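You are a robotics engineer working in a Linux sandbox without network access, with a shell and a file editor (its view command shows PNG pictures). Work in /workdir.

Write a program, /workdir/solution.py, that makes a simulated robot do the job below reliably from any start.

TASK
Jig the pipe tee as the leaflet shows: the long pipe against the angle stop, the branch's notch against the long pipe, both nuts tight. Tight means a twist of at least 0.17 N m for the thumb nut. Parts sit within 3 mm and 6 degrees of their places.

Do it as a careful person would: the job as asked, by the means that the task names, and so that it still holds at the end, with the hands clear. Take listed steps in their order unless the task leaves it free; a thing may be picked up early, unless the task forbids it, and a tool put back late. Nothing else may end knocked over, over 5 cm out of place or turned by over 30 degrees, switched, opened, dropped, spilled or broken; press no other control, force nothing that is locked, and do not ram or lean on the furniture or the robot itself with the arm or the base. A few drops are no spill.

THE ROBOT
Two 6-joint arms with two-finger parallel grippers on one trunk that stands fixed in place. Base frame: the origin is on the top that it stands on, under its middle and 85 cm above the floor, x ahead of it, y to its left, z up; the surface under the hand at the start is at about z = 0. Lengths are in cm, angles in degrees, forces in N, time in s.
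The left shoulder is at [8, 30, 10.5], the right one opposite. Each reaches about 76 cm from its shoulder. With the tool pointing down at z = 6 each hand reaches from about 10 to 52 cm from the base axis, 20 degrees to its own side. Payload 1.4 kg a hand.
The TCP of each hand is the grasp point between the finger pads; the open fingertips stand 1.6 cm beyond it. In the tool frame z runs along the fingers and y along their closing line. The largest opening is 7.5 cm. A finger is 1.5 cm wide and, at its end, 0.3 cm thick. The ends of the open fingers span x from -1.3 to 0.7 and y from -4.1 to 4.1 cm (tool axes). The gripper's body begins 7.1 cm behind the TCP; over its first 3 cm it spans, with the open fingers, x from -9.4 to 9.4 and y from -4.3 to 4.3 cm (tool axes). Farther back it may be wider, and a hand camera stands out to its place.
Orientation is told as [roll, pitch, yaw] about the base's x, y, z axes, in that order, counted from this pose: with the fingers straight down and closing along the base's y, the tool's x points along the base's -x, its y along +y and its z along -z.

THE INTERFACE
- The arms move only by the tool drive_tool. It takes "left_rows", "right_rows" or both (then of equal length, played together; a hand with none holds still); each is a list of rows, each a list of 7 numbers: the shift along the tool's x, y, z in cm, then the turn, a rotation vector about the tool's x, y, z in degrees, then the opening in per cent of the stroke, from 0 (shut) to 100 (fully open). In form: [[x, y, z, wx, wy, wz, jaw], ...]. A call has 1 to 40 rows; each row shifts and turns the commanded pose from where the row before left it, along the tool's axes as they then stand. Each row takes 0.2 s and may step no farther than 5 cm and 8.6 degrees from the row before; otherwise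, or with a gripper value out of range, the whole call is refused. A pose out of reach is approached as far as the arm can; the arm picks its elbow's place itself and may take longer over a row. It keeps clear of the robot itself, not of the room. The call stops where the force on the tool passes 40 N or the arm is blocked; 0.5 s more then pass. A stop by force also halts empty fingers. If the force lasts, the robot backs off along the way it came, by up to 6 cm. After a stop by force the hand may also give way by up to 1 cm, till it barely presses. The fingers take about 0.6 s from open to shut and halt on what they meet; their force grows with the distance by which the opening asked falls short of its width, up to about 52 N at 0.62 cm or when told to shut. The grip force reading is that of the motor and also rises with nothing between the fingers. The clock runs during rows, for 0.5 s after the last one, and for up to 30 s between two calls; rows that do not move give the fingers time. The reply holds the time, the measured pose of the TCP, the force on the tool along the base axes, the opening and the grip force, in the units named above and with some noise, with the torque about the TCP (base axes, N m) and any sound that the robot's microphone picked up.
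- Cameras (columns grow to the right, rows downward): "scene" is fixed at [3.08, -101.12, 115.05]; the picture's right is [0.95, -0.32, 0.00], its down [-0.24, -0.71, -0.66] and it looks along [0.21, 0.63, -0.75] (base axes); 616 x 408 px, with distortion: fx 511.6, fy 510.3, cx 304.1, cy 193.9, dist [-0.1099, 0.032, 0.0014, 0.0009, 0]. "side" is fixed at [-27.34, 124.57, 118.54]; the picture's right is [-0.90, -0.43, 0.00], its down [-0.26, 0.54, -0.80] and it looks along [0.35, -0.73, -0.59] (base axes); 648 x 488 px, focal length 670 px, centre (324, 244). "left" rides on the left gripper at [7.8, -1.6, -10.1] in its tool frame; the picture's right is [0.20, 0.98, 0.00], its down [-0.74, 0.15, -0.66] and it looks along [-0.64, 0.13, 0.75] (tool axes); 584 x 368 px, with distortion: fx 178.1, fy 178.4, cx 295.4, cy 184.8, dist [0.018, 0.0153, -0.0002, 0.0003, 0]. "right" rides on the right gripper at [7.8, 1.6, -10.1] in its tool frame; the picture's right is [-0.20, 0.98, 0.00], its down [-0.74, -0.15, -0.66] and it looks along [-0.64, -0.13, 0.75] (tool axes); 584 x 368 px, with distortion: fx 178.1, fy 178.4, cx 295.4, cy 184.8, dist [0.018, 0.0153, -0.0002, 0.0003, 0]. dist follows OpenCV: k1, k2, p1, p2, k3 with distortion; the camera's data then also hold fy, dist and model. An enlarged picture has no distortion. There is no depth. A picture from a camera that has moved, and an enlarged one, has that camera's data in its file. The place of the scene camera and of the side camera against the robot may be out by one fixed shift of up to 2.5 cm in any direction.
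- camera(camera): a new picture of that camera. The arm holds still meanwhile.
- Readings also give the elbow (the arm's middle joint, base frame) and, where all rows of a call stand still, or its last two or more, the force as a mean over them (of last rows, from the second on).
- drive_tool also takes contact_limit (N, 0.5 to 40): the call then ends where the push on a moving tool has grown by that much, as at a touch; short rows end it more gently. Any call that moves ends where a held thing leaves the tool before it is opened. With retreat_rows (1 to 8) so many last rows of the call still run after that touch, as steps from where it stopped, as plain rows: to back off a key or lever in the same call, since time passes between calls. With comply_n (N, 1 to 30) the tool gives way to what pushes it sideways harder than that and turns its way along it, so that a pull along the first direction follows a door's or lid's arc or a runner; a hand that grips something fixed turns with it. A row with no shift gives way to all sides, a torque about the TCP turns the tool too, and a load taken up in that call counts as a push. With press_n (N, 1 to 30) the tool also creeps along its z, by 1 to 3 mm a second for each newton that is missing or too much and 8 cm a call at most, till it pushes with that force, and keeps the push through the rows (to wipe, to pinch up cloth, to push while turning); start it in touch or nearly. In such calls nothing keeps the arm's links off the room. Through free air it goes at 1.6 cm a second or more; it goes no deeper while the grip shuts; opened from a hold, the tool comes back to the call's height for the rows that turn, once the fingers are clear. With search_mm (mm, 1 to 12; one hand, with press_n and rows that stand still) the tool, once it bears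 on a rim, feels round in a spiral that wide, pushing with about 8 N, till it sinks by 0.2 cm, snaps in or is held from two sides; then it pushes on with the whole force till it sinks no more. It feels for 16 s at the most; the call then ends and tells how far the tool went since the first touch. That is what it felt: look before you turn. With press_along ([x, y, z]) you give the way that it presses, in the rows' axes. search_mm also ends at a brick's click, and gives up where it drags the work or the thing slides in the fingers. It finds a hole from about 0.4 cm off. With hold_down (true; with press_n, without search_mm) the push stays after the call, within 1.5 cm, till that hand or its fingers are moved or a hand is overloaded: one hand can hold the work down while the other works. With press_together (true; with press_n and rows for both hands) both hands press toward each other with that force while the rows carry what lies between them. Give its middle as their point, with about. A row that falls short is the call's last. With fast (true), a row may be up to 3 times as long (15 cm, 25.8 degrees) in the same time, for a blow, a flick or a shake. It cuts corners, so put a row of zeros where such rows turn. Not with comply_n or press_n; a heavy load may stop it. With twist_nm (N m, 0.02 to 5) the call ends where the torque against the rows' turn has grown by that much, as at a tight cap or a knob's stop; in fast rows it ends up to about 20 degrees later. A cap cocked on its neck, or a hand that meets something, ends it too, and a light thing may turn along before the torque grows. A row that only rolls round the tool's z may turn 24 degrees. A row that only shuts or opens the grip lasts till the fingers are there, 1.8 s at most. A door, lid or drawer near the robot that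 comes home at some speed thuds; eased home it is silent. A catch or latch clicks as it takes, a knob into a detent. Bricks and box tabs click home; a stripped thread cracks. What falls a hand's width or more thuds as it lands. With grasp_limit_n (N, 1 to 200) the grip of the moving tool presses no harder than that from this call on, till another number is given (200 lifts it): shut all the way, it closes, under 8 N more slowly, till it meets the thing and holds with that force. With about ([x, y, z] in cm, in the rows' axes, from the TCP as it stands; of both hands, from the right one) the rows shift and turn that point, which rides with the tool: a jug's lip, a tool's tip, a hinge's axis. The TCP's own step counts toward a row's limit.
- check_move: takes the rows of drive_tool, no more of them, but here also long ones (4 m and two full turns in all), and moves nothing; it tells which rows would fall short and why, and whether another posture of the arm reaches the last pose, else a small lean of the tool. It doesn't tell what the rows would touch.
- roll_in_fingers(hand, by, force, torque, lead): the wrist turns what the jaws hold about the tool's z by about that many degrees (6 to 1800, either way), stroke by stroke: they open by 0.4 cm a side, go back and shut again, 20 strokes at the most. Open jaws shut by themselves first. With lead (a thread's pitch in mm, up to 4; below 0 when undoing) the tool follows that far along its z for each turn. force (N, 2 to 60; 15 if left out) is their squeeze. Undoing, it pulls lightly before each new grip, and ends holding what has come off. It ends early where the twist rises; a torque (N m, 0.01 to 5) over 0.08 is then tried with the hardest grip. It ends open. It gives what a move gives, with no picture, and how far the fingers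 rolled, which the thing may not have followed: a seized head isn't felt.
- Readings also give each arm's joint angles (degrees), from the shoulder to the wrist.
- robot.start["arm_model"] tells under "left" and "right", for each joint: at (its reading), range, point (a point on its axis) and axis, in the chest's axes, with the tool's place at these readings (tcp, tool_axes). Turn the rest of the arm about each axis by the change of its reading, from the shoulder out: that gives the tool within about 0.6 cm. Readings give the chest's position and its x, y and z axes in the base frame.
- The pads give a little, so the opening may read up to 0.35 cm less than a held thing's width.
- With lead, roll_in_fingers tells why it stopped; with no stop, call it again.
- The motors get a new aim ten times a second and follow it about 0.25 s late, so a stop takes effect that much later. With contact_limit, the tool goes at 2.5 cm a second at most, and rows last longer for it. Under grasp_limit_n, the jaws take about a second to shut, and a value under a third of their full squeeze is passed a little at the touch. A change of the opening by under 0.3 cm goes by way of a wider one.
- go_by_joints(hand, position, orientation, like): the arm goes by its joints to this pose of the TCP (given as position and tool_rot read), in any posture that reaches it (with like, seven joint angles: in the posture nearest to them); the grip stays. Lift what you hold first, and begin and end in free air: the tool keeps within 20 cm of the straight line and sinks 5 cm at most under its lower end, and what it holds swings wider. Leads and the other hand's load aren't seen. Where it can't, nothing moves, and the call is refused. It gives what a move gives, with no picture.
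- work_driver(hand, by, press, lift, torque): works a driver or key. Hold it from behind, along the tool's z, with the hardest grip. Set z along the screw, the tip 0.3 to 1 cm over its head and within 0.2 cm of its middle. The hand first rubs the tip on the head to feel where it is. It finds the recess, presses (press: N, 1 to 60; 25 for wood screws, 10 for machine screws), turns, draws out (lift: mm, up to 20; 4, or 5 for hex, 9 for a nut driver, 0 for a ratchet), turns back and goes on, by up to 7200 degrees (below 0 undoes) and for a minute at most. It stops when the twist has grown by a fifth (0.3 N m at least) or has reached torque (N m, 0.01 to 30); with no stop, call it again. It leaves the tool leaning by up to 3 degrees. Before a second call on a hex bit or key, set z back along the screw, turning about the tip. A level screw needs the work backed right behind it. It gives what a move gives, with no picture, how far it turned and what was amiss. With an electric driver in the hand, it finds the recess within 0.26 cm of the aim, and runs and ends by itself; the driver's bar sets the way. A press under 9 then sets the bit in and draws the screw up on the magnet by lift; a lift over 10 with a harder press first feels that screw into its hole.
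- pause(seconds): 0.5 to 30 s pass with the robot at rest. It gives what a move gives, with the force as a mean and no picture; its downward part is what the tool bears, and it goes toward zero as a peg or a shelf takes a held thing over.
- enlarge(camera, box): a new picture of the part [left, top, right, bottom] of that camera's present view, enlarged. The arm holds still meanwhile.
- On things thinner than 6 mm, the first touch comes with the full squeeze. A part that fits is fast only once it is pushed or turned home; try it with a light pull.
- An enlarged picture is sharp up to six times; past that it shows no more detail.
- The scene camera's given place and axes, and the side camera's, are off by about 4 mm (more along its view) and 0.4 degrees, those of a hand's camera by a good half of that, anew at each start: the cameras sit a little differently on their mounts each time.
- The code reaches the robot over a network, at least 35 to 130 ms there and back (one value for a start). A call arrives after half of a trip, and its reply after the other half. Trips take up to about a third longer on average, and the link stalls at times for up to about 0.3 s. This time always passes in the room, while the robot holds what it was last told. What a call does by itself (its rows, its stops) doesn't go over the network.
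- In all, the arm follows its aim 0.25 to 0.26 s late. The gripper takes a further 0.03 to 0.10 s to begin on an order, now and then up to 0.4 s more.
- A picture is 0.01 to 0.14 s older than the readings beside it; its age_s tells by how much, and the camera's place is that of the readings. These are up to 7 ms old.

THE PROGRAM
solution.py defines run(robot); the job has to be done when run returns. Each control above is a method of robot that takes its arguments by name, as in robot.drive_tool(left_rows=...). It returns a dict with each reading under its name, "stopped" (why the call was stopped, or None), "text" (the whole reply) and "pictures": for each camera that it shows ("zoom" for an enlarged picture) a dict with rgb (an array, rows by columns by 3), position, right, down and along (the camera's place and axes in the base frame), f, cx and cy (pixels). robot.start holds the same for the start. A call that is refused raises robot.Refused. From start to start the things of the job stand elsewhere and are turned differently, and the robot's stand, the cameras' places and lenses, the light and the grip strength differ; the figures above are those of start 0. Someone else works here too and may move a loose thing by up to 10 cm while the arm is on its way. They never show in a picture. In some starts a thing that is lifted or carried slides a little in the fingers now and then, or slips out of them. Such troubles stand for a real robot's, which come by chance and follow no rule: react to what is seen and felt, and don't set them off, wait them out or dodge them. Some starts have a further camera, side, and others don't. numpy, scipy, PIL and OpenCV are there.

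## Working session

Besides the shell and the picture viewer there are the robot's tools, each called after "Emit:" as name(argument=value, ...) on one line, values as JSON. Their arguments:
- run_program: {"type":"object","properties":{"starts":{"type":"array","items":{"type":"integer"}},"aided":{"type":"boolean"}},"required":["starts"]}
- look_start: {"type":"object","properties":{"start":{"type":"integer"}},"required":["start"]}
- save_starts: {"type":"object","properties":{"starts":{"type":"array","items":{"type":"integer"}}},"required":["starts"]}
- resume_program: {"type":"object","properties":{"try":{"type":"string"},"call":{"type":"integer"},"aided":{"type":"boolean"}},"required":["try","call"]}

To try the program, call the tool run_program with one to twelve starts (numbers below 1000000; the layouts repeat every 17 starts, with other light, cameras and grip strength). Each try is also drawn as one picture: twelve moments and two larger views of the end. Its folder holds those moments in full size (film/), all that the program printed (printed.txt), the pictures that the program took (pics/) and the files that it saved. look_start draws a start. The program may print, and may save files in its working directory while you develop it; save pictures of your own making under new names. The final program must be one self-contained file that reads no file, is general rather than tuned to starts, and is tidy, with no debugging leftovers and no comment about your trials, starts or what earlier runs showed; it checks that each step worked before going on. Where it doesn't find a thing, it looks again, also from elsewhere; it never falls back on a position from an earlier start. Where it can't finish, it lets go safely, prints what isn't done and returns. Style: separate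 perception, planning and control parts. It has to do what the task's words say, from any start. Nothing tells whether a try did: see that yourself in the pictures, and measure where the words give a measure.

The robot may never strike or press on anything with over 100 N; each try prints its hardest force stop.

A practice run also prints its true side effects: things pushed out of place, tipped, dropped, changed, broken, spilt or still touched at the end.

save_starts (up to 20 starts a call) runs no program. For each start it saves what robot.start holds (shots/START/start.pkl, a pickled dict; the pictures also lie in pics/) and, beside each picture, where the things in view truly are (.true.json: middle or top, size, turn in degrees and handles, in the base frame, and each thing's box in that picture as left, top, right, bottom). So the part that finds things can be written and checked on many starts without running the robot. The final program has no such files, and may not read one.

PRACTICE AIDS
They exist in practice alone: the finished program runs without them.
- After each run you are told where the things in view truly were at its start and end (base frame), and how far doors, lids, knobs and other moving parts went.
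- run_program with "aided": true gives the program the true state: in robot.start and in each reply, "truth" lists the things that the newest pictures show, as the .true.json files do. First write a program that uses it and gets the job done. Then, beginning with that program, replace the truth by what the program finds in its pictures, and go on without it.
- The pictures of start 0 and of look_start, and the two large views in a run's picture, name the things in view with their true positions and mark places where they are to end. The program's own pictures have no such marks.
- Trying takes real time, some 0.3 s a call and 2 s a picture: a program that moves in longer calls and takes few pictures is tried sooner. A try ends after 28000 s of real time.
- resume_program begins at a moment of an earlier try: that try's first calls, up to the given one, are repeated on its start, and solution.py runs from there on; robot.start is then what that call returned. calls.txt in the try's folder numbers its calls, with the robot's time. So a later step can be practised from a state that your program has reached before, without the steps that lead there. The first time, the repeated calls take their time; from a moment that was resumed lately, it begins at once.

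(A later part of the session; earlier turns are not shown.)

```bash
cd /workdir; cat dev/x.py; cat dev/cfg.json; cat solution.py; wc -l src/*.py
```

```text
import random as _r
if start in (87,89):
    L['until']='setting the branch'
    if start==89: job.done|={f"setting {s.name}" for s in STEPS[:5]+STEPS[6:7]}
    try: job.work()
    except Exception as e: log('stopped',repr(e))
    part=[p for p in job.scene.parts if p.kind is BRANCH][0];arm=job.nearest_worker(part)
    for i in range(12):
        for _ in range(3 if i<6 else 5): job.link.call('pause',seconds=30)
        Handling(arm,job.scene,part).study()
        for v in arm.tour(job.scene,BRANCH.region(part.pose,0.5),1,0,(10,19),-part.pose[:3,2]+0.5*Z):
            log('CREEP',[(t['centre'],t['foot_top_z'],t.get('box')) for t in L['truth'] if 'branch' in t['name']])
else:
    rng=_r.Random(start);dropped=collections.Counter();travel0=Arm.travel
    def travel(self,scene,joints):
        if self.held and dropped[L.get('task')]<1 and rng.random()<0.6:
            dropped[L.get('task')]+=1
            path=plan_path(Space(scene,self),joints)[1:];k=max(1,int(len(path)*rng.choice([rng.random(),rng.random()**2])))
            self.drive(path[:k]);log('DROPPING',self.held.kind,self.tool[:3,3])
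            self.open(self.reading('opening')+0.7);self.still(3);self.jaw=0.0;self.still(1);self.still(3);self.check_grip(None)
        travel0(self,scene,joints)
    Arm.travel=travel
    note0=S.note
    def note(what,*a):
        if what=='step': L['task']=a[0]
        note0(what,*a)
    S.note=note
    Job.fit_nut=Job.advance
    job.done|={"tightening the second nut","tightening the first nut"}
    for _ in range(3):
        try: log('UNDONE',job.work());break
        except RuntimeError:
            log('SKIPPING',L['task']);job.done.add(L['task']);L['troubles']=0
            if 'stop' in L['task'] and 'vee' not in L['task']: job.done|={f"setting {s.name}" for s in STEPS[1:3]}
            elif 'pin' not in L['task'] and 'nut' not in L['task']: break
    job.withdraw()
{"script":"/workdir/dev/x.py","troubles":6}
import sys; sys.path[:0]=['/workdir/dev']
from hooks import *
import json,resource
def run(robot):
    S=load();L=install(S,robot);log=L['log'];cfg=json.load(open('/workdir/dev/cfg.json'))
    try:
        if robot.start['time_s']>0.5:
            job,L['start']=load_state(S,robot);L['job']=job
        else:
            job=L['job']=S.Job(robot);L['start']=dict(robot.start)
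        exec(open(cfg['script']).read(),dict(S.__dict__,S=S,job=job,L=L,log=log,robot=robot,start=int(os.getcwd().split('start')[-1])))
    except Stop: log('stopped as asked')
    except Exception: log(traceback.format_exc()[-900:]);print(traceback.format_exc()[-150:])
    pickle.dump(dict(notes=L['notes'],calls=L['calls'],plate=job.scene.plate),open('out.pkl','wb'));print('real %.0f cpu %.0f MB %.0f'%(time.time()-L['t0'],time.process_time(),resource.getrusage(0).ru_maxrss/1e3))
   230 src/a_geometry.py
   159 src/b_shapes.py
   374 src/c_parts.py
   235 src/d_vision.py
    64 src/e_calibration.py
   331 src/f_search.py
   178 src/g_planning.py
   216 src/h_routes.py
   257 src/i_control.py
   348 src/j_skills.py
   294 src/k_job.py
  2686 total
```

Emit:
run_program(starts=[84,86,88,90,91,93,95,97,98,87,89], aided=true)

```text
start 84: the program ran to its end; ended at 4033 s after 1645 calls; force stops 0; side effects: none; picture: runs/028_start84/film.png
truly, at the start (base frame, cm): vee block middle [31.1, 83.9, 2.1], turned 168.0 degrees; vee block middle [35.0, 76.0, 3.0], turned -90.0 degrees; vee block middle [29.0, 76.0, 3.0], turned -90.0 degrees; angle stop middle [22.6, 76.0, 4.4], turned -90.0 degrees; locking pin middle [25.4, 60.1, 2.8], turned 84.0 degrees; locking pin middle [35.0, 65.5, 3.2], turned -90.0 degrees; long pipe middle [23.3, 16.3, 3.3], turned -76.0 degrees; notched branch pipe middle [31.2, 8.4, 3.3], turned -76.0 degrees; bridge clamp middle [11.6, 2.6, 1.0], turned 98.0 degrees; thumb nut middle [29.0, 65.5, 2.9], turned -90.0 degrees; thumb nut middle [23.0, 65.5, 2.9], turned -90.0 degrees; welding torch middle [54.9, -33.3, 2.7], turned -30.0 degrees; torch trigger middle [43.9, -43.5, 5.3], slid to -0.0 (shut 0.0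, open 0.3); fixture plate middle [32.5, 41.0, 5.3], turned -90.0 degrees; steel test strip middle [27.5, -30.0, 0.3], turned -95.0 degrees; hollow metal block middle [59.2, 29.1, 5.6], turned -90.0 degrees
truly, at the end (base frame, cm): vee block middle [37.5, 28.5, 3.9], turned 0.0 degrees; vee block middle [30.0, 41.0, 3.9], turned 90.0 degrees; vee block middle [37.5, 48.5, 3.9], turned -180.0 degrees; angle stop middle [37.5, 53.1, 5.3], turned 1.0 degrees; locking pin middle [40.0, 53.5, 4.4], turned -124.0 degrees; locking pin middle [35.0, 53.5, 4.4], turned -34.0 degrees; long pipe middle [37.5, 38.6, 6.6], turned 0.0 degrees; notched branch pipe middle [29.3, 41.0, 6.6], turned -90.0 degrees; bridge clamp middle [11.6, 2.6, 1.0], turned 98.0 degrees; thumb nut middle [29.0, 65.5, 2.9], turned -90.0 degrees; thumb nut middle [23.0, 65.5, 2.9], turned -90.0 degrees; fixture plate middle [32.5, 41.0, 5.3], turned -90.0 degrees; steel test strip middle [27.5, -30.0, 0.3], turned -95.0 degrees; torch trigger middle [43.9, -43.5, 5.3], slid to -0.0 (shut 0.0, open 0.3); tooling board middle [32.5, 71.5, 1.1], turned -90.0 degrees; steel test strip middle [28.0, -14.0, 0.3], turned -87.0 degrees
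truly, parts that move: torch trigger slides from 0 (shut) to 3 (open) mm: -0 at the start, -0 to -0 on the way, -0 at the end; emergency stop knob slides from 0 (shut) to 7 (open) mm: 0 at the start, 0 to 0 on the way, 0 at the end; axis carriage slides from 0 (shut) to 1300 (open) mm: 0 at the start, 0 to 0 on the way, 0 at the end; axis far button slides from 0 (shut) to 4 (open) mm: -0 at the start, -0 to -0 on the way, -0 at the end; axis home button slides from 0 (shut) to 4 (open) mm: -0 at the start, -0 to -0 on the way, -0 at the end
While setting the first locking pin: the locking pin has slipped out of the fingers.
While setting the vee block at the stop: the vee block has slipped out of the fingers.
While setting the branch's vee block: the vee block has slipped out of the fingers.
While setting the long pipe: the long pipe has slipped out of the fingers.
While setting the long pipe: the long pipe is not where it was.
While setting the long pipe: no long pipe was in sight.
While setting the long pipe: the long pipe is not where it was.
While setting the long pipe: the long pipe is not where it was.
While setting the branch: the branch pipe has slipped out of the fingers.
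While setting the branch: the branch pipe is not where it was.
While setting the branch: the branch pipe is not where it was.
While setting the branch: no branch pipe was in sight.
While setting the branch: the branch pipe is not where it was.
While setting the branch: the branch pipe is not where it was.
While setting the branch: the branch pipe is not where it was.
While setting the branch: the branch pipe is not where it was.
real 6206 cpu 1360 MB 386

start 86: the program ran to its end; ended at 2414 s after 1007 calls; force stops 1, the hardest at 40 N; side effects: none; picture: runs/028_start86/film.png
truly, at the start (base frame, cm): vee block middle [39.6, 47.2, 3.0], turned -79.0 degrees; vee block middle [33.7, 46.0, 3.0], turned -79.0 degrees; vee block middle [27.8, 44.9, 3.0], turned -79.0 degrees; angle stop middle [21.8, 45.2, 4.4], turned 104.0 degrees; locking pin middle [19.3, 24.2, 2.8], turned -166.0 degrees; locking pin middle [36.4, 24.0, 2.8], turned 154.0 degrees; long pipe middle [28.2, -19.9, 3.3], turned -78.0 degrees; notched branch pipe middle [36.0, -28.0, 3.3], turned -78.0 degrees; bridge clamp middle [31.4, -36.1, 1.0], turned 8.0 degrees; thumb nut middle [31.6, 36.9, 2.9], turned -150.0 degrees; thumb nut middle [23.9, 33.4, 2.9], turned -79.0 degrees; emergency stop knob middle [9.0, 68.4, 8.2], slid to 0.0 (shut 0.0, open 0.7); pipe board middle [29.3, -24.9, 1.2], turned -78.0 degrees; tooling board middle [32.1, 41.1, 1.1], turned -79.0 degrees; gas nozzle middle [51.3, -47.8, 2.7], turned -30.0 degrees; steel test strip middle [28.0, -49.0, 0.3], turned -87.0 degrees
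truly, at the end (base frame, cm): vee block middle [37.5, -6.5, 3.9], turned -180.0 degrees; vee block middle [37.5, 13.5, 3.9], turned 0.0 degrees; vee block middle [30.0, 6.0, 3.9], turned -90.0 degrees; angle stop middle [37.5, 18.2, 5.3], turned 0.0 degrees; locking pin middle [40.0, 18.5, 4.4], turned -102.0 degrees; locking pin middle [35.0, 18.5, 4.4], turned 125.0 degrees; long pipe middle [37.5, 3.8, 6.6], turned 0.0 degrees; notched branch pipe middle [28.2, 6.0, 6.5], turned -100.0 degrees; bridge clamp middle [31.4, -36.1, 1.0], turned 8.0 degrees; thumb nut middle [31.6, 36.9, 2.9], turned -150.0 degrees; thumb nut middle [23.9, 33.4, 2.9], turned -79.0 degrees; emergency stop knob middle [9.0, 68.4, 8.2], slid to 0.0 (shut 0.0, open 0.7); steel test strip middle [28.0, -49.0, 0.3], turned -87.0 degrees; tooling board middle [32.1, 41.1, 1.1], turned -79.0 degrees; steel test strip middle [27.5, -65.0, 0.3], turned -95.0 degrees; pipe board middle [29.3, -24.9, 1.2], turned -78.0 degrees
truly, parts that move: emergency stop knob slides from 0 (shut) to 7 (open) mm: 0 at the start, 0 to 0 on the way, 0 at the end; axis far button slides from 0 (shut) to 4 (open) mm: -0 at the start, -0 to -0 on the way, -0 at the end; axis carriage slides from 0 (shut) to 1300 (open) mm: 0 at the start, 0 to 0 on the way, 0 at the end
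While setting the first locking pin: the locking pin has slipped out of the fingers.
While setting the second locking pin: the locking pin is not where it was.
While setting the second locking pin: the locking pin had to be pushed to a better place.
While setting the second locking pin: the locking pin met something on its way down.
While setting the vee block at the stop: the vee block has slipped out of the fingers.
While setting the branch's vee block: the vee block has slipped out of the fingers.
While setting the long pipe: the long pipe has slipped out of the fingers.
While setting the branch: the branch pipe has slipped out of the fingers.
While setting the branch: the branch pipe seems to be out of reach.
While setting the branch: the branch pipe is not where it was.
While setting the branch: the branch pipe is not where it was.
While setting the branch: the branch pipe is not where it was.
While setting the branch: the branch pipe had to be pushed to a better place.
While setting the branch: the branch pipe is not where it was.
While setting the branch: the branch pipe is not where it was.
real 3565 cpu 775 MB 562

start 88: the program ran to its end; ended at 1491 s after 710 calls; force stops 0; side effects: none; picture: runs/028_start88/film.png
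truly, at the start (base frame, cm): vee block middle [38.3, 22.7, 3.0], turned -107.0 degrees; vee block middle [32.5, 24.5, 3.0], turned -107.0 degrees; vee block middle [26.8, 26.2, 3.0], turned -107.0 degrees; angle stop middle [20.6, 28.0, 4.4], turned -107.0 degrees; locking pin middle [35.2, 12.7, 3.2], turned -107.0 degrees; locking pin middle [29.5, 14.4, 3.2], turned -107.0 degrees; long pipe middle [32.0, -37.3, 3.3], turned -97.0 degrees; notched branch pipe middle [36.7, -47.4, 3.3], turned -97.0 degrees; bridge clamp middle [19.3, -47.7, 2.6], turned -77.0 degrees; thumb nut middle [23.9, 13.9, 2.9], turned 66.0 degrees; thumb nut middle [17.5, 21.4, 2.9], turned 20.0 degrees; tooling board middle [28.8, 20.9, 1.1], turned -107.0 degrees; pipe board middle [31.4, -42.3, 1.2], turned -97.0 degrees; hollow metal block middle [59.2, -20.9, 5.6], turned -90.0 degrees; fixture plate middle [32.5, -9.0, 5.3], turned -90.0 degrees; steel base plate middle [59.4, -20.8, 0.4], turned -90.0 degrees
truly, at the end (base frame, cm): vee block middle [37.5, -1.5, 3.9], turned -180.0 degrees; vee block middle [37.5, -21.5, 3.9], turned 180.0 degrees; vee block middle [32.5, 8.4, 3.2], turned 176.0 degrees; angle stop middle [37.5, 3.2, 5.3], turned -1.0 degrees; locking pin middle [35.0, 3.3, 6.7], turned 112.0 degrees; locking pin middle [40.0, 3.5, 4.4], turned -95.0 degrees; long pipe middle [32.0, -37.3, 3.3], turned -97.0 degrees; notched branch pipe middle [36.7, -47.4, 3.3], turned -97.0 degrees; bridge clamp middle [19.3, -47.7, 2.6], turned -77.0 degrees; thumb nut middle [23.9, 13.9, 2.9], turned 66.0 degrees; thumb nut middle [17.5, 21.4, 2.9], turned 20.0 degrees; emergency stop knob middle [9.0, 53.4, 8.2], slid to 0.0 (shut 0.0, open 0.7); pipe board middle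 [31.4, -42.3, 1.2], turned -97.0 degrees; steel test strip middle [28.0, -64.0, 0.3], turned -87.0 degrees; tooling board middle [28.8, 20.9, 1.1], turned -107.0 degrees; steel test strip middle [27.5, -80.0, 0.3], turned -95.0 degrees
truly, parts that move: axis carriage slides from 0 (shut) to 1300 (open) mm: 0 at the start, 0 to 0 on the way, 0 at the end; emergency stop knob slides from 0 (shut) to 7 (open) mm: 0 at the start, 0 to 0 on the way, 0 at the end; axis far button slides from 0 (shut) to 4 (open) mm: -0 at the start, -0 to -0 on the way, -0 at the end; axis home button slides from 0 (shut) to 4 (open) mm: -0 at the start, -0 to -0 on the way, -0 at the end
While setting the angle stop: the angle stop has slipped out of the fingers.
While setting the first locking pin: the locking pin has slipped out of the fingers.
While setting the first locking pin: the locking pin lies otherwise than planned.
While setting the second locking pin: the locking pin is not where it was.
While setting the second locking pin: the locking pin had to be pushed to a better place.
While setting the second locking pin: the locking pin had to be pushed to a better place.
While setting the second locking pin: the locking pin has slipped out of the fingers.
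While setting the second locking pin: the locking pin is not where it was.
While setting the second locking pin: the locking pin is not where it was.
While setting the second locking pin: the locking pin is not where it was.
While setting the vee block behind the studs: the vee block has slipped out of the fingers.
While setting the branch's vee block: the vee block has slipped out of the fingers.
While setting the branch's vee block: the vee block seems to be out of reach.
While setting the branch's vee block: the vee block seems to be out of reach.
While setting the branch's vee block: the vee block seems to be out of reach.
While setting the branch's vee block: the vee block seems to be out of reach.
While setting the branch's vee block: the vee block seems to be out of reach.
While setting the branch's vee block: the vee block seems to be out of reach.
real 2317 cpu 418 MB 570

start 90: the program ran to its end; ended at 1966 s after 1084 calls; force stops 0; side effects: none; picture: runs/028_start90/film.png
truly, at the start (base frame, cm): vee block middle [38.3, 55.7, 3.0], turned -86.0 degrees; vee block middle [32.4, 63.8, 2.1], turned 4.0 degrees; vee block middle [26.3, 54.9, 3.0], turned -86.0 degrees; angle stop middle [19.9, 54.4, 4.4], turned -86.0 degrees; locking pin middle [21.8, 61.1, 2.8], turned -178.0 degrees; locking pin middle [19.3, 34.2, 2.8], turned 65.0 degrees; long pipe middle [33.8, -3.1, 3.3], turned -93.0 degrees; notched branch pipe middle [39.3, -12.9, 3.3], turned -93.0 degrees; bridge clamp middle [19.9, -9.1, 1.8], turned -144.0 degrees; thumb nut middle [26.1, 47.2, 2.9], turned 73.0 degrees; thumb nut middle [19.9, 44.5, 2.9], turned -169.0 degrees; gas nozzle middle [51.3, -32.8, 2.7], turned -30.0 degrees; steel test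 strip middle [28.0, -34.0, 0.3], turned -87.0 degrees; emergency stop knob middle [9.0, 83.4, 8.2], slid to 0.0 (shut 0.0, open 0.7); pipe board middle [33.6, -8.2, 1.2], turned -93.0 degrees; steel test strip middle [27.5, -50.0, 0.3], turned -95.0 degrees
truly, at the end (base frame, cm): vee block middle [37.5, 8.5, 3.9], turned 180.0 degrees; vee block middle [30.0, 21.0, 3.9], turned 91.0 degrees; vee block middle [37.5, 28.5, 3.9], turned 180.0 degrees; angle stop middle [37.5, 33.2, 5.3], turned 0.0 degrees; locking pin middle [35.0, 33.5, 4.4], turned -57.0 degrees; locking pin middle [40.0, 33.5, 4.4], turned -175.0 degrees; long pipe middle [37.5, 18.8, 6.6], turned 0.0 degrees; notched branch pipe middle [30.6, 21.0, 6.6], turned -89.0 degrees; bridge clamp middle [37.5, 13.4, 8.2], turned 0.0 degrees; thumb nut middle [40.0, 13.5, 10.8], turned -93.0 degrees; thumb nut middle [35.0, 13.5, 10.8], turned 42.0 degrees; steel test strip middle [27.5, -50.0, 0.3], turned -95.0 degrees; steel test strip middle [28.0, -34.0, 0.3], turned -87.0 degrees; tooling board middle [30.1, 50.6, 1.1], turned -86.0 degrees; emergency stop knob middle [9.0, 83.4, 8.2], slid to 0.0 (shut 0.0, open 0.7); torch trigger middle [43.9, -63.5, 5.3], slid to -0.0 (shut 0.0, open 0.3)
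truly, parts that move: emergency stop knob slides from 0 (shut) to 7 (open) mm: 0 at the start, 0 to 0 on the way, 0 at the end; axis far button slides from 0 (shut) to 4 (open) mm: -0 at the start, -0 to -0 on the way, -0 at the end; torch trigger slides from 0 (shut) to 3 (open) mm: -0 at the start, -0 to -0 on the way, -0 at the end; axis carriage slides from 0 (shut) to 1300 (open) mm: 0 at the start, 0 to 0 on the way, 0 at the end
While setting the angle stop: the angle stop has slipped out of the fingers.
While setting the second locking pin: the locking pin has slipped out of the fingers.
While setting the second locking pin: the locking pin met something on its way down.
While setting the second locking pin: the locking pin met something on its way down.
While setting the vee block at the stop: the vee block has slipped out of the fingers.
While setting the vee block behind the studs: the vee block has slipped out of the fingers.
While setting the branch's vee block: the vee block has slipped out of the fingers.
While setting the long pipe: the long pipe has slipped out of the fingers.
While setting the bridge clamp: the bridge clamp has slipped out of the fingers.
While setting the first thumb nut: the thumb nut has slipped out of the fingers.
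real 2770 cpu 282 MB 425

start 91: the program ran to its end; ended at 1581 s after 829 calls; force stops 0; side effects: none; picture: runs/028_start91/film.png
truly, at the start (base frame, cm): vee block middle [41.0, 31.0, 3.0], turned -90.0 degrees; vee block middle [35.0, 31.0, 3.0], turned -90.0 degrees; vee block middle [27.5, 42.3, 1.4], turned 176.0 degrees; angle stop middle [22.6, 31.0, 4.4], turned -90.0 degrees; locking pin middle [41.0, 20.5, 3.2], turned -90.0 degrees; locking pin middle [36.8, 38.2, 2.8], turned 179.0 degrees; long pipe middle [26.2, -30.3, 3.3], turned -94.0 degrees; notched branch pipe middle [31.5, -40.1, 3.3], turned -94.0 degrees; bridge clamp middle [19.4, -45.2, 1.8], turned -124.0 degrees; thumb nut middle [32.6, 24.0, 2.9], turned 69.0 degrees; thumb nut middle [29.8, 19.0, 2.9], turned 23.0 degrees; tooling board middle [32.5, 26.5, 1.1], turned -90.0 degrees; pipe board middle [25.9, -35.3, 1.2], turned -94.0 degrees; hollow metal block middle [59.2, -15.9, 5.6], turned -90.0 degrees; steel base plate middle [59.4, -15.8, 0.4], turned -90.0 degrees; fixture plate middle [32.5, -4.0, 5.3], turned -90.0 degrees
truly, at the end (base frame, cm): vee block middle [37.5, -16.5, 3.9], turned 0.0 degrees; vee block middle [37.5, 3.5, 3.9], turned 0.0 degrees; vee block middle [30.0, -4.0, 3.9], turned 90.0 degrees; angle stop middle [37.5, 8.2, 5.3], turned 0.0 degrees; locking pin middle [35.0, 8.5, 4.4], turned 79.0 degrees; locking pin middle [40.0, 8.5, 4.4], turned -93.0 degrees; long pipe middle [37.5, -6.2, 6.6], turned 0.0 degrees; notched branch pipe middle [30.6, -4.0, 6.6], turned -90.0 degrees; bridge clamp middle [37.5, -11.5, 8.2], turned 0.0 degrees; thumb nut middle [40.0, -11.5, 10.8], turned 52.0 degrees;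 thumb nut middle [35.0, -11.5, 10.8], turned 50.0 degrees; emergency stop knob middle [9.0, 58.4, 8.2], slid to 0.0 (shut 0.0, open 0.7); axis far button middle [3.5, 66.2, 6.0], slid to -0.0 (shut 0.0, open 0.4); axis home button middle [3.5, 71.2, 6.0], slid to -0.0 (shut 0.0, open 0.4); pipe board middle [25.9, -35.3, 1.2], turned -94.0 degrees; steel test strip middle [28.0, -59.0, 0.3], turned -87.0 degrees
truly, parts that move: emergency stop knob slides from 0 (shut) to 7 (open) mm: 0 at the start, 0 to 0 on the way, 0 at the end; axis far button slides from 0 (shut) to 4 (open) mm: -0 at the start, -0 to -0 on the way, -0 at the end; axis home button slides from 0 (shut) to 4 (open) mm: -0 at the start, -0 to -0 on the way, -0 at the end; axis carriage slides from 0 (shut) to 1300 (open) mm: 0 at the start, 0 to 0 on the way, 0 at the end
While setting the angle stop: the angle stop has slipped out of the fingers.
While setting the first locking pin: the locking pin has slipped out of the fingers.
While setting the second locking pin: the locking pin has slipped out of the fingers.
While setting the second locking pin: the locking pin had to be pushed to a better place.
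While setting the second locking pin: the locking pin has slipped out of the fingers.
While setting the second locking pin: the locking pin had to be pushed to a better place.
While setting the vee block behind the studs: the vee block has slipped out of the fingers.
While setting the branch's vee block: the vee block has slipped out of the fingers.
While setting the long pipe: the long pipe seems to be out of reach.
While setting the long pipe: the long pipe had to be pushed to a better place.
While setting the long pipe: the long pipe had to be pushed to a better place.
While setting the long pipe: the long pipe has slipped out of the fingers.
real 2540 cpu 333 MB 614

start 93: the program ran to its end; ended at 1869 s after 848 calls; force stops 0; side effects: none; picture: runs/028_start93/film.png
truly, at the start (base frame, cm): vee block middle [37.7, 36.4, 1.4], turned 172.0 degrees; vee block middle [35.0, 26.0, 3.0], turned -90.0 degrees; vee block middle [27.2, 33.6, 2.1], turned -177.0 degrees; angle stop middle [22.6, 26.0, 4.4], turned -90.0 degrees; locking pin middle [34.3, 10.2, 2.8], turned 8.0 degrees; locking pin middle [19.3, 9.3, 2.8], turned -154.0 degrees; long pipe middle [34.0, -33.7, 3.3], turned -88.0 degrees; notched branch pipe middle [40.2, -43.0, 3.3], turned -88.0 degrees; bridge clamp middle [20.7, -42.8, 1.8], turned 36.0 degrees; thumb nut middle [31.0, 18.1, 2.9], turned -158.0 degrees; thumb nut middle [23.1, 17.4, 2.9], turned -139.0 degrees; pipe board middle [34.2, -38.8, 1.2], turned -88.0 degrees; tooling board middle [32.5, 21.5, 1.1], turned -90.0 degrees; hollow metal block middle [59.2, -20.9, 5.6], turned -90.0 degrees; fixture plate middle [32.5, -9.0, 5.3], turned -90.0 degrees; steel base plate middle [59.4,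 -20.8, 0.4], turned -90.0 degrees
truly, at the end (base frame, cm): vee block middle [30.0, -9.0, 3.9], turned 90.0 degrees; vee block middle [37.5, -1.5, 3.9], turned 180.0 degrees; vee block middle [37.5, -21.5, 3.9], turned 0.0 degrees; angle stop middle [37.5, 3.2, 5.3], turned 0.0 degrees; locking pin middle [35.0, 3.5, 4.4], turned -176.0 degrees; locking pin middle [40.0, 3.5, 4.4], turned 54.0 degrees; long pipe middle [37.5, -11.2, 6.6], turned 0.0 degrees; notched branch pipe middle [30.7, -9.0, 6.6], turned -90.0 degrees; bridge clamp middle [37.5, -16.5, 8.2], turned -179.0 degrees; thumb nut middle [35.0, -16.5, 10.8], turned 109.0 degrees; thumb nut middle [43.2, -11.1, 1.2], turned -101.0 degrees; emergency stop knob middle [9.0, 53.4, 8.2], slid to 0.0 (shut 0.0, open 0.7); axis far button middle [3.5, 61.2, 6.0], slid to -0.0 (shut 0.0, open 0.4); axis home button middle [3.5, 66.2, 6.0], slid to -0.0 (shut 0.0, open 0.4); steel test strip middle [28.0, -64.0, 0.3], turned -87.0 degrees; pipe board middle [34.2, -38.8, 1.2], turned -88.0 degrees
truly, parts that move: axis carriage slides from 0 (shut) to 1300 (open) mm: 0 at the start, 0 to 0 on the way, 0 at the end; emergency stop knob slides from 0 (shut) to 7 (open) mm: 0 at the start, 0 to 0 on the way, 0 at the end; axis far button slides from 0 (shut) to 4 (open) mm: -0 at the start, -0 to -0 on the way, -0 at the end; axis home button slides from 0 (shut) to 4 (open) mm: -0 at the start, -0 to -0 on the way, -0 at the end
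While setting the angle stop: the angle stop is not where it was.
While setting the first locking pin: the locking pin has slipped out of the fingers.
While setting the first locking pin: the locking pin had to be pushed to a better place.
While setting the second locking pin: the locking pin seems to be out of reach.
While setting the second locking pin: the locking pin had to be pushed to a better place.
While setting the second locking pin: the locking pin has slipped out of the fingers.
While setting the second locking pin: the locking pin met something on its way down.
While setting the vee block at the stop: the vee block has slipped out of the fingers.
While setting the vee block behind the studs: the vee block has slipped out of the fingers.
While setting the long pipe: the long pipe has slipped out of the fingers.
While setting the bridge clamp: the bridge clamp has slipped out of the fingers.
While setting the second thumb nut: the thumb nut has slipped out of the fingers.
While setting the second thumb nut: the thumb nut seems to be out of reach.
While setting the second thumb nut: the thumb nut seems to be out of reach.
While setting the second thumb nut: the thumb nut seems to be out of reach.
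While setting the second thumb nut: the thumb nut seems to be out of reach.
While setting the second thumb nut: the thumb nut seems to be out of reach.
While setting the second thumb nut: the thumb nut seems to be out of reach.
real 3183 cpu 663 MB 608

start 95: the program ran to its end; ended at 922 s after 563 calls; force stops 0; side effects: none; picture: runs/028_start95/film.png
truly, at the start (base frame, cm): vee block middle [38.9, 73.0, 3.0], turned -72.0 degrees; vee block middle [33.2, 71.2, 3.0], turned -72.0 degrees; vee block middle [27.5, 69.3, 3.0], turned -72.0 degrees; angle stop middle [21.4, 67.4, 4.4], turned -72.0 degrees; locking pin middle [30.6, 54.0, 2.8], turned 118.0 degrees; locking pin middle [38.7, 48.8, 2.8], turned -178.0 degrees; long pipe middle [23.9, 5.8, 3.3], turned -79.0 degrees; notched branch pipe middle [31.5, -2.4, 3.3], turned -79.0 degrees; bridge clamp middle [18.6, -10.0, 1.8], turned 101.0 degrees; thumb nut middle [34.4, 64.2, 2.9], turned -43.0 degrees; thumb nut middle [25.0, 57.5, 2.9], turned -72.0 degrees; gas nozzle middle [51.3, -22.8, 2.7], turned -30.0 degrees; steel test strip middle [28.0, -24.0, 0.3], turned -87.0 degrees; steel test strip middle [27.5, -40.0, 0.3], turned -95.0 degrees; welding torch middle [54.9, -43.3, 2.7], turned -30.0 degrees; torch trigger middle [43.9, -53.5, 5.3], slid to -0.0 (shut 0.0, open 0.3)
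truly, at the end (base frame, cm): vee block middle [37.5, 18.5, 3.9], turned -180.0 degrees; vee block middle [30.0, 31.0, 3.9], turned 90.0 degrees; vee block middle [37.5, 38.5, 3.9], turned -180.0 degrees; angle stop middle [37.5, 43.2, 5.3], turned 0.0 degrees; locking pin middle [35.0, 43.5, 4.4], turned -176.0 degrees; locking pin middle [40.0, 43.5, 4.4], turned 149.0 degrees; long pipe middle [37.5, 28.8, 6.6], turned -180.0 degrees; notched branch pipe middle [30.7, 31.0, 6.6], turned -90.0 degrees; bridge clamp middle [37.5, 23.5, 8.2], turned -180.0 degrees; thumb nut middle [40.0, 23.5, 10.8], turned -132.0 degrees; thumb nut middle [35.0, 23.5, 10.8], turned 138.0 degrees; steel test strip middle [27.5, -40.0, 0.3], turned -95.0 degrees; steel test strip middle [28.0, -24.0, 0.3], turned -87.0 degrees; fixture plate middle [32.5, 31.0, 5.3], turned -90.0 degrees; tooling board middle [32.2, 66.1, 1.1], turned -72.0 degrees; torch trigger middle [43.9, -53.5, 5.3], slid to -0.0 (shut 0.0, open 0.3)
truly, parts that move: torch trigger slides from 0 (shut) to 3 (open) mm: -0 at the start, -0 to -0 on the way, -0 at the end; emergency stop knob slides from 0 (shut) to 7 (open) mm: 0 at the start, 0 to 0 on the way, 0 at the end; axis far button slides from 0 (shut) to 4 (open) mm: -0 at the start, -0 to -0 on the way, -0 at the end; axis carriage slides from 0 (shut) to 1300 (open) mm: 0 at the start, 0 to 0 on the way, 0 at the end
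While setting the angle stop: the angle stop has slipped out of the fingers.
While setting the second locking pin: the locking pin has slipped out of the fingers.
While setting the vee block behind the studs: the vee block has slipped out of the fingers.
While setting the branch's vee block: the fingers met something on their way around the vee block.
While setting the branch's vee block: the vee block has slipped out of the fingers.
While setting the long pipe: the long pipe has slipped out of the fingers.
While setting the bridge clamp: the bridge clamp has slipped out of the fingers.
real 1440 cpu 124 MB 409

start 97: the program ran to its end; ended at 3012 s after 1405 calls; force stops 0; side effects: none; picture: runs/028_start97/film.png
truly, at the start (base frame, cm): vee block middle [36.0, 26.5, 3.0], turned -94.0 degrees; vee block middle [30.0, 26.9, 3.0], turned -94.0 degrees; vee block middle [20.9, 10.1, 2.1], turned 158.0 degrees; angle stop middle [18.6, 25.9, 4.4], turned 77.0 degrees; locking pin middle [36.3, 9.5, 2.8], turned -87.0 degrees; locking pin middle [25.8, 11.3, 2.8], turned 76.0 degrees; long pipe middle [30.3, -34.7, 3.3], turned -106.0 degrees; notched branch pipe middle [33.4, -45.4, 3.3], turned -106.0 degrees; bridge clamp middle [32.8, -26.5, 1.1], turned -17.0 degrees; thumb nut middle [25.3, 17.5, 2.9], turned 13.0 degrees; thumb nut middle [18.0, 18.7, 2.9], turned 89.0 degrees; tooling board middle [27.2, 22.6, 1.1], turned -94.0 degrees; pipe board middle [28.9, -39.6, 1.2], turned -106.0 degrees; hollow metal block middle [59.2, -20.9, 5.6], turned -90.0 degrees; fixture plate middle [32.5, -9.0, 5.3], turned -90.0 degrees; steel base plate middle [59.4, -20.8, 0.4], turned -90.0 degrees
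truly, at the end (base frame, cm): vee block middle [37.5, -21.5, 3.9], turned 0.0 degrees; vee block middle [30.0, -9.0, 3.9], turned 90.0 degrees; vee block middle [37.5, -1.5, 3.9], turned -180.0 degrees; angle stop middle [37.5, 3.1, 5.3], turned -1.0 degrees; locking pin middle [35.0, 3.5, 4.4], turned -18.0 degrees; locking pin middle [40.0, 3.5, 4.4], turned 136.0 degrees; long pipe middle [37.4, -18.9, 6.4], turned 6.0 degrees; notched branch pipe middle [33.4, -45.4, 3.3], turned -106.0 degrees; bridge clamp middle [32.8, -26.5, 1.1], turned -17.0 degrees; thumb nut middle [25.3, 17.5, 2.9], turned 13.0 degrees; thumb nut middle [18.0, 18.7, 2.9], turned 89.0 degrees; emergency stop knob middle [9.0, 53.4, 8.2], slid to 0.0 (shut 0.0, open 0.7); axis far button middle [3.5, 61.2, 6.0], slid to -0.0 (shut 0.0, open 0.4); axis home button middle [3.5, 66.2, 6.0], slid to -0.0 (shut 0.0, open 0.4); pipe board middle [28.9, -39.6, 1.2], turned -106.0 degrees; steel test strip middle [28.0, -64.0, 0.3], turned -87.0 degrees
truly, parts that move: axis carriage slides from 0 (shut) to 1300 (open) mm: 0 at the start, 0 to 0 on the way, 0 at the end; emergency stop knob slides from 0 (shut) to 7 (open) mm: 0 at the start, 0 to 0 on the way, 0 at the end; axis far button slides from 0 (shut) to 4 (open) mm: -0 at the start, -0 to -0 on the way, -0 at the end; axis home button slides from 0 (shut) to 4 (open) mm: -0 at the start, -0 to -0 on the way, -0 at the end
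While setting the angle stop: the angle stop has slipped out of the fingers.
While setting the first locking pin: the locking pin has slipped out of the fingers.
While setting the second locking pin: the locking pin has slipped out of the fingers.
While setting the second locking pin: the locking pin met something on its way down.
While setting the second locking pin: the locking pin does not go home.
While setting the second locking pin: the locking pin met something on its way down.
While setting the vee block behind the studs: the vee block has slipped out of the fingers.
While setting the branch's vee block: the vee block has slipped out of the fingers.
While setting the long pipe: the long pipe has slipped out of the fingers.
While setting the long pipe: the long pipe is not where it was.
While setting the long pipe: no long pipe was in sight.
While setting the long pipe: no long pipe was in sight.
While setting the long pipe: no long pipe was in sight.
While setting the long pipe: the long pipe is not where it was.
While setting the long pipe: the long pipe is not where it was.
real 4341 cpu 721 MB 435

start 98: the program ran to its end; ended at 1851 s after 1006 calls; force stops 0; side effects: tee pin0 was dropped, not set down; tee vee2 was dropped, not set down; picture: runs/028_start98/film.png
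truly, at the start (base frame, cm): vee block middle [34.2, 43.6, 2.1], turned 4.0 degrees; vee block middle [35.0, 36.0, 3.0], turned -90.0 degrees; vee block middle [29.0, 36.0, 3.0], turned -90.0 degrees; angle stop middle [22.6, 36.0, 4.4], turned -90.0 degrees; locking pin middle [32.7, 20.5, 2.8], turned 154.0 degrees; locking pin middle [28.3, 18.5, 2.8], turned -94.0 degrees; long pipe middle [33.0, -24.0, 3.3], turned -89.0 degrees; notched branch pipe middle [39.2, -33.3, 3.3], turned -89.0 degrees; bridge clamp middle [23.8, -41.6, 1.0], turned -160.0 degrees; thumb nut middle [33.2, 28.9, 2.9], turned -127.0 degrees; thumb nut middle [28.0, 26.9, 2.9], turned 115.0 degrees; pipe board middle [33.2, -29.0, 1.2], turned -89.0 degrees; tooling board middle [32.5, 31.5, 1.1], turned -90.0 degrees; gas nozzle middle [51.3, -52.8, 2.7], turned -30.0 degrees; hollow metal block middle [59.2, -10.9, 5.6], turned -90.0 degrees; steel test strip middle [28.0, -54.0, 0.3], turned -87.0 degrees
truly, at the end (base frame, cm): vee block middle [37.5, -11.5, 3.9], turned 0.0 degrees; vee block middle [37.5, 8.5, 3.9], turned -180.0 degrees; vee block middle [30.0, 1.0, 3.9], turned -90.0 degrees; angle stop middle [37.5, 13.2, 5.3], turned 0.0 degrees; locking pin middle [35.0, 13.5, 4.4], turned 169.0 degrees; locking pin middle [40.0, 13.5, 4.4], turned 116.0 degrees; long pipe middle [37.5, -1.2, 6.6], turned 0.0 degrees; notched branch pipe middle [30.7, 1.0, 6.6], turned -90.0 degrees; bridge clamp middle [37.5, -6.4, 8.2], turned 180.0 degrees; thumb nut middle [40.0, -6.5, 10.8], turned 105.0 degrees; thumb nut middle [35.0, -6.5, 10.8], turned -170.0 degrees; emergency stop knob middle [9.0, 63.4, 8.2], slid to 0.0 (shut 0.0, open 0.7); axis far button middle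 [3.5, 71.2, 6.0], slid to -0.0 (shut 0.0, open 0.4); steel test strip middle [28.0, -54.0, 0.3], turned -87.0 degrees; axis home button middle [3.5, 76.2, 6.0], slid to -0.0 (shut 0.0, open 0.4); tooling board middle [32.5, 31.5, 1.1], turned -90.0 degrees
truly, parts that move: emergency stop knob slides from 0 (shut) to 7 (open) mm: 0 at the start, 0 to 0 on the way, 0 at the end; axis far button slides from 0 (shut) to 4 (open) mm: -0 at the start, -0 to -0 on the way, -0 at the end; axis home button slides from 0 (shut) to 4 (open) mm: -0 at the start, -0 to -0 on the way, -0 at the end
While setting the angle stop: the angle stop has slipped out of the fingers.
While setting the second locking pin: the locking pin has slipped out of the fingers.
While setting the vee block behind the studs: the vee block has slipped out of the fingers.
While setting the branch's vee block: the vee block has slipped out of the fingers.
While setting the branch: the branch pipe has slipped out of the fingers.
While setting the branch: the branch pipe had to be pushed to a better place.
While setting the branch: the branch pipe had to be pushed to a better place.
While setting the branch: the branch pipe had to be pushed to a better place.
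While setting the branch: the branch pipe had to be pushed to a better place.
While setting the branch: the branch pipe had to be pushed to a better place.
While setting the bridge clamp: the bridge clamp has slipped out of the fingers.
While setting the first thumb nut: the thumb nut has slipped out of the fingers.
While setting the second thumb nut: the thumb nut has slipped out of the fingers.
real 3072 cpu 377 MB 429

start 87: the program ran to its end; ended at 2115 s after 424 calls; force stops 0; side effects: none; picture: runs/028_start87/film.png
truly, at the start (base frame, cm): vee block middle [39.6, 34.2, 3.0], turned -90.0 degrees; vee block middle [33.6, 34.2, 3.0], turned -90.0 degrees; vee block middle [27.6, 34.3, 3.0], turned -90.0 degrees; angle stop middle [21.2, 34.3, 4.4], turned -90.0 degrees; locking pin middle [35.3, 40.7, 2.8], turned 10.0 degrees; locking pin middle [24.0, 42.8, 2.8], turned 177.0 degrees; long pipe middle [27.2, -25.0, 3.3], turned -80.0 degrees; notched branch pipe middle [34.6, -33.4, 3.3], turned -80.0 degrees; bridge clamp middle [32.3, -41.5, 1.8], turned -39.0 degrees; thumb nut middle [36.9, 25.7, 2.9], turned 166.0 degrees; thumb nut middle [20.2, 21.1, 2.9], turned -73.0 degrees; pipe board middle [28.1, -30.0, 1.2], turned -80.0 degrees; emergency stop knob middle [9.0, 63.4, 8.2], slid to 0.0 (shut 0.0, open 0.7); tooling board middle [31.1, 29.7, 1.1], turned -90.0 degrees; gas nozzle middle [51.3, -52.8, 2.7], turned -30.0 degrees; hollow metal block middle [59.2, -10.9, 5.6], turned -90.0 degrees
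truly, at the end (base frame, cm): vee block middle [30.0, 1.0, 3.9], turned 90.0 degrees; vee block middle [37.5, 8.5, 3.9], turned 180.0 degrees; vee block middle [37.5, -11.5, 3.9], turned 180.0 degrees; angle stop middle [37.5, 13.2, 5.3], turned 0.0 degrees; locking pin middle [40.0, 13.5, 4.4], turned 101.0 degrees; locking pin middle [35.0, 13.5, 4.4], turned -34.0 degrees; long pipe middle [37.5, -1.2, 6.6], turned 0.0 degrees; notched branch pipe middle [30.7, 1.0, 6.6], turned -90.0 degrees; bridge clamp middle [32.3, -41.5, 1.8], turned -39.0 degrees; thumb nut middle [37.0, 25.7, 2.9], turned 166.0 degrees; thumb nut middle [20.2, 21.1, 2.9], turned -73.0 degrees; fixture plate middle [32.5, 1.0, 5.3], turned -90.0 degrees; tooling board middle [31.1, 29.7, 1.1], turned -90.0 degrees; steel test strip middle [28.0, -54.0, 0.3], turned -87.0 degrees; knurled fixture pin middle [55.0, 5.0, 0.9], turned -90.0 degrees; knurled fixture pin middle [55.0, 0.0, 0.9], turned -19.0 degrees
truly, parts that move: emergency stop knob slides from 0 (shut) to 7 (open) mm: 0 at the start, 0 to 0 on the way, 0 at the end; axis far button slides from 0 (shut) to 4 (open) mm: -0 at the start, -0 to -0 on the way, -0 at the end; axis home button slides from 0 (shut) to 4 (open) mm: -0 at the start, -0 to -0 on the way, -0 at the end
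real 2085 cpu 127 MB 375

start 89: the program ran to its end; ended at 1838 s after 691 calls; force stops 0; side effects: none; picture: runs/028_start89/film.png
truly, at the start (base frame, cm): vee block middle [38.3, 27.8, 3.0], turned -99.0 degrees; vee block middle [30.9, 9.6, 2.1], turned 8.0 degrees; vee block middle [26.5, 29.7, 3.0], turned -99.0 degrees; angle stop middle [20.2, 30.7, 4.4], turned -99.0 degrees; locking pin middle [39.2, 10.3, 2.8], turned -164.0 degrees; locking pin middle [19.3, 0.6, 2.8], turned -29.0 degrees; long pipe middle [31.7, -38.3, 3.3], turned -93.0 degrees; notched branch pipe middle [37.1, -48.1, 3.3], turned -93.0 degrees; bridge clamp middle [18.0, -46.8, 1.8], turned -32.0 degrees; thumb nut middle [32.1, 22.0, 2.9], turned 156.0 degrees; thumb nut middle [18.2, 22.4, 2.9], turned 135.0 degrees; tooling board middle [29.2, 24.7, 1.1], turned -99.0 degrees; pipe board middle [31.4, -43.4, 1.2], turned -93.0 degrees; hollow metal block middle [59.2, -20.9, 5.6], turned -90.0 degrees; fixture plate middle [32.5, -9.0, 5.3], turned -90.0 degrees; steel base plate middle [59.4, -20.8, 0.4], turned -90.0 degrees
truly, at the end (base frame, cm): vee block middle [38.3, 27.8, 3.0], turned -99.0 degrees; vee block middle [30.0, -9.0, 3.9], turned 90.0 degrees; vee block middle [26.5, 29.7, 3.0], turned -99.0 degrees; angle stop middle [20.2, 30.7, 4.4], turned -99.0 degrees; locking pin middle [39.2, 10.3, 2.8], turned -164.0 degrees; locking pin middle [19.3, 0.6, 2.8], turned -29.0 degrees; long pipe middle [31.7, -38.3, 3.3], turned -93.0 degrees; notched branch pipe middle [32.1, -9.0, 6.4], turned -89.0 degrees; bridge clamp middle [18.0, -46.8, 1.8], turned -32.0 degrees; thumb nut middle [32.1, 22.0, 2.9], turned 156.0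 degrees; thumb nut middle [18.2, 22.4, 2.9], turned 135.0 degrees; tooling board middle [29.2, 24.7, 1.1], turned -99.0 degrees; axis carriage middle [61.1, 58.0, 17.1], slid to 0.0 (shut 0.0, open 130.0); pipe board middle [31.4, -43.4, 1.2], turned -93.0 degrees; steel test strip middle [28.0, -64.0, 0.3], turned -87.0 degrees; axis far button middle [3.5, 61.2, 6.0], slid to -0.0 (shut 0.0, open 0.4)
truly, parts that move: axis carriage slides from 0 (shut) to 1300 (open) mm: 0 at the start, 0 to 0 on the way, 0 at the end; emergency stop knob slides from 0 (shut) to 7 (open) mm: 0 at the start, 0 to 0 on the way, 0 at the end; axis far button slides from 0 (shut) to 4 (open) mm: -0 at the start, -0 to -0 on the way, -0 at the end; axis home button slides from 0 (shut) to 4 (open) mm: -0 at the start, -0 to -0 on the way, -0 at the end
While setting the branch: the branch does not sit right.
While setting the branch: the branch pipe is not where it was.
While setting the branch: the branch pipe is not where it was.
While setting the branch: the branch pipe is not where it was.
While setting the branch: no branch pipe was in sight.
While setting the branch: the branch pipe is not where it was.
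While setting the branch: the branch pipe is not where it was.
^^^
  File "<string>", line 10, in <module>
  File "_src.py", line 2077, in study
    raise Lost(part)
_all.Lost: the branch pipe is not where it was

real 2900 cpu 615 MB 416
```

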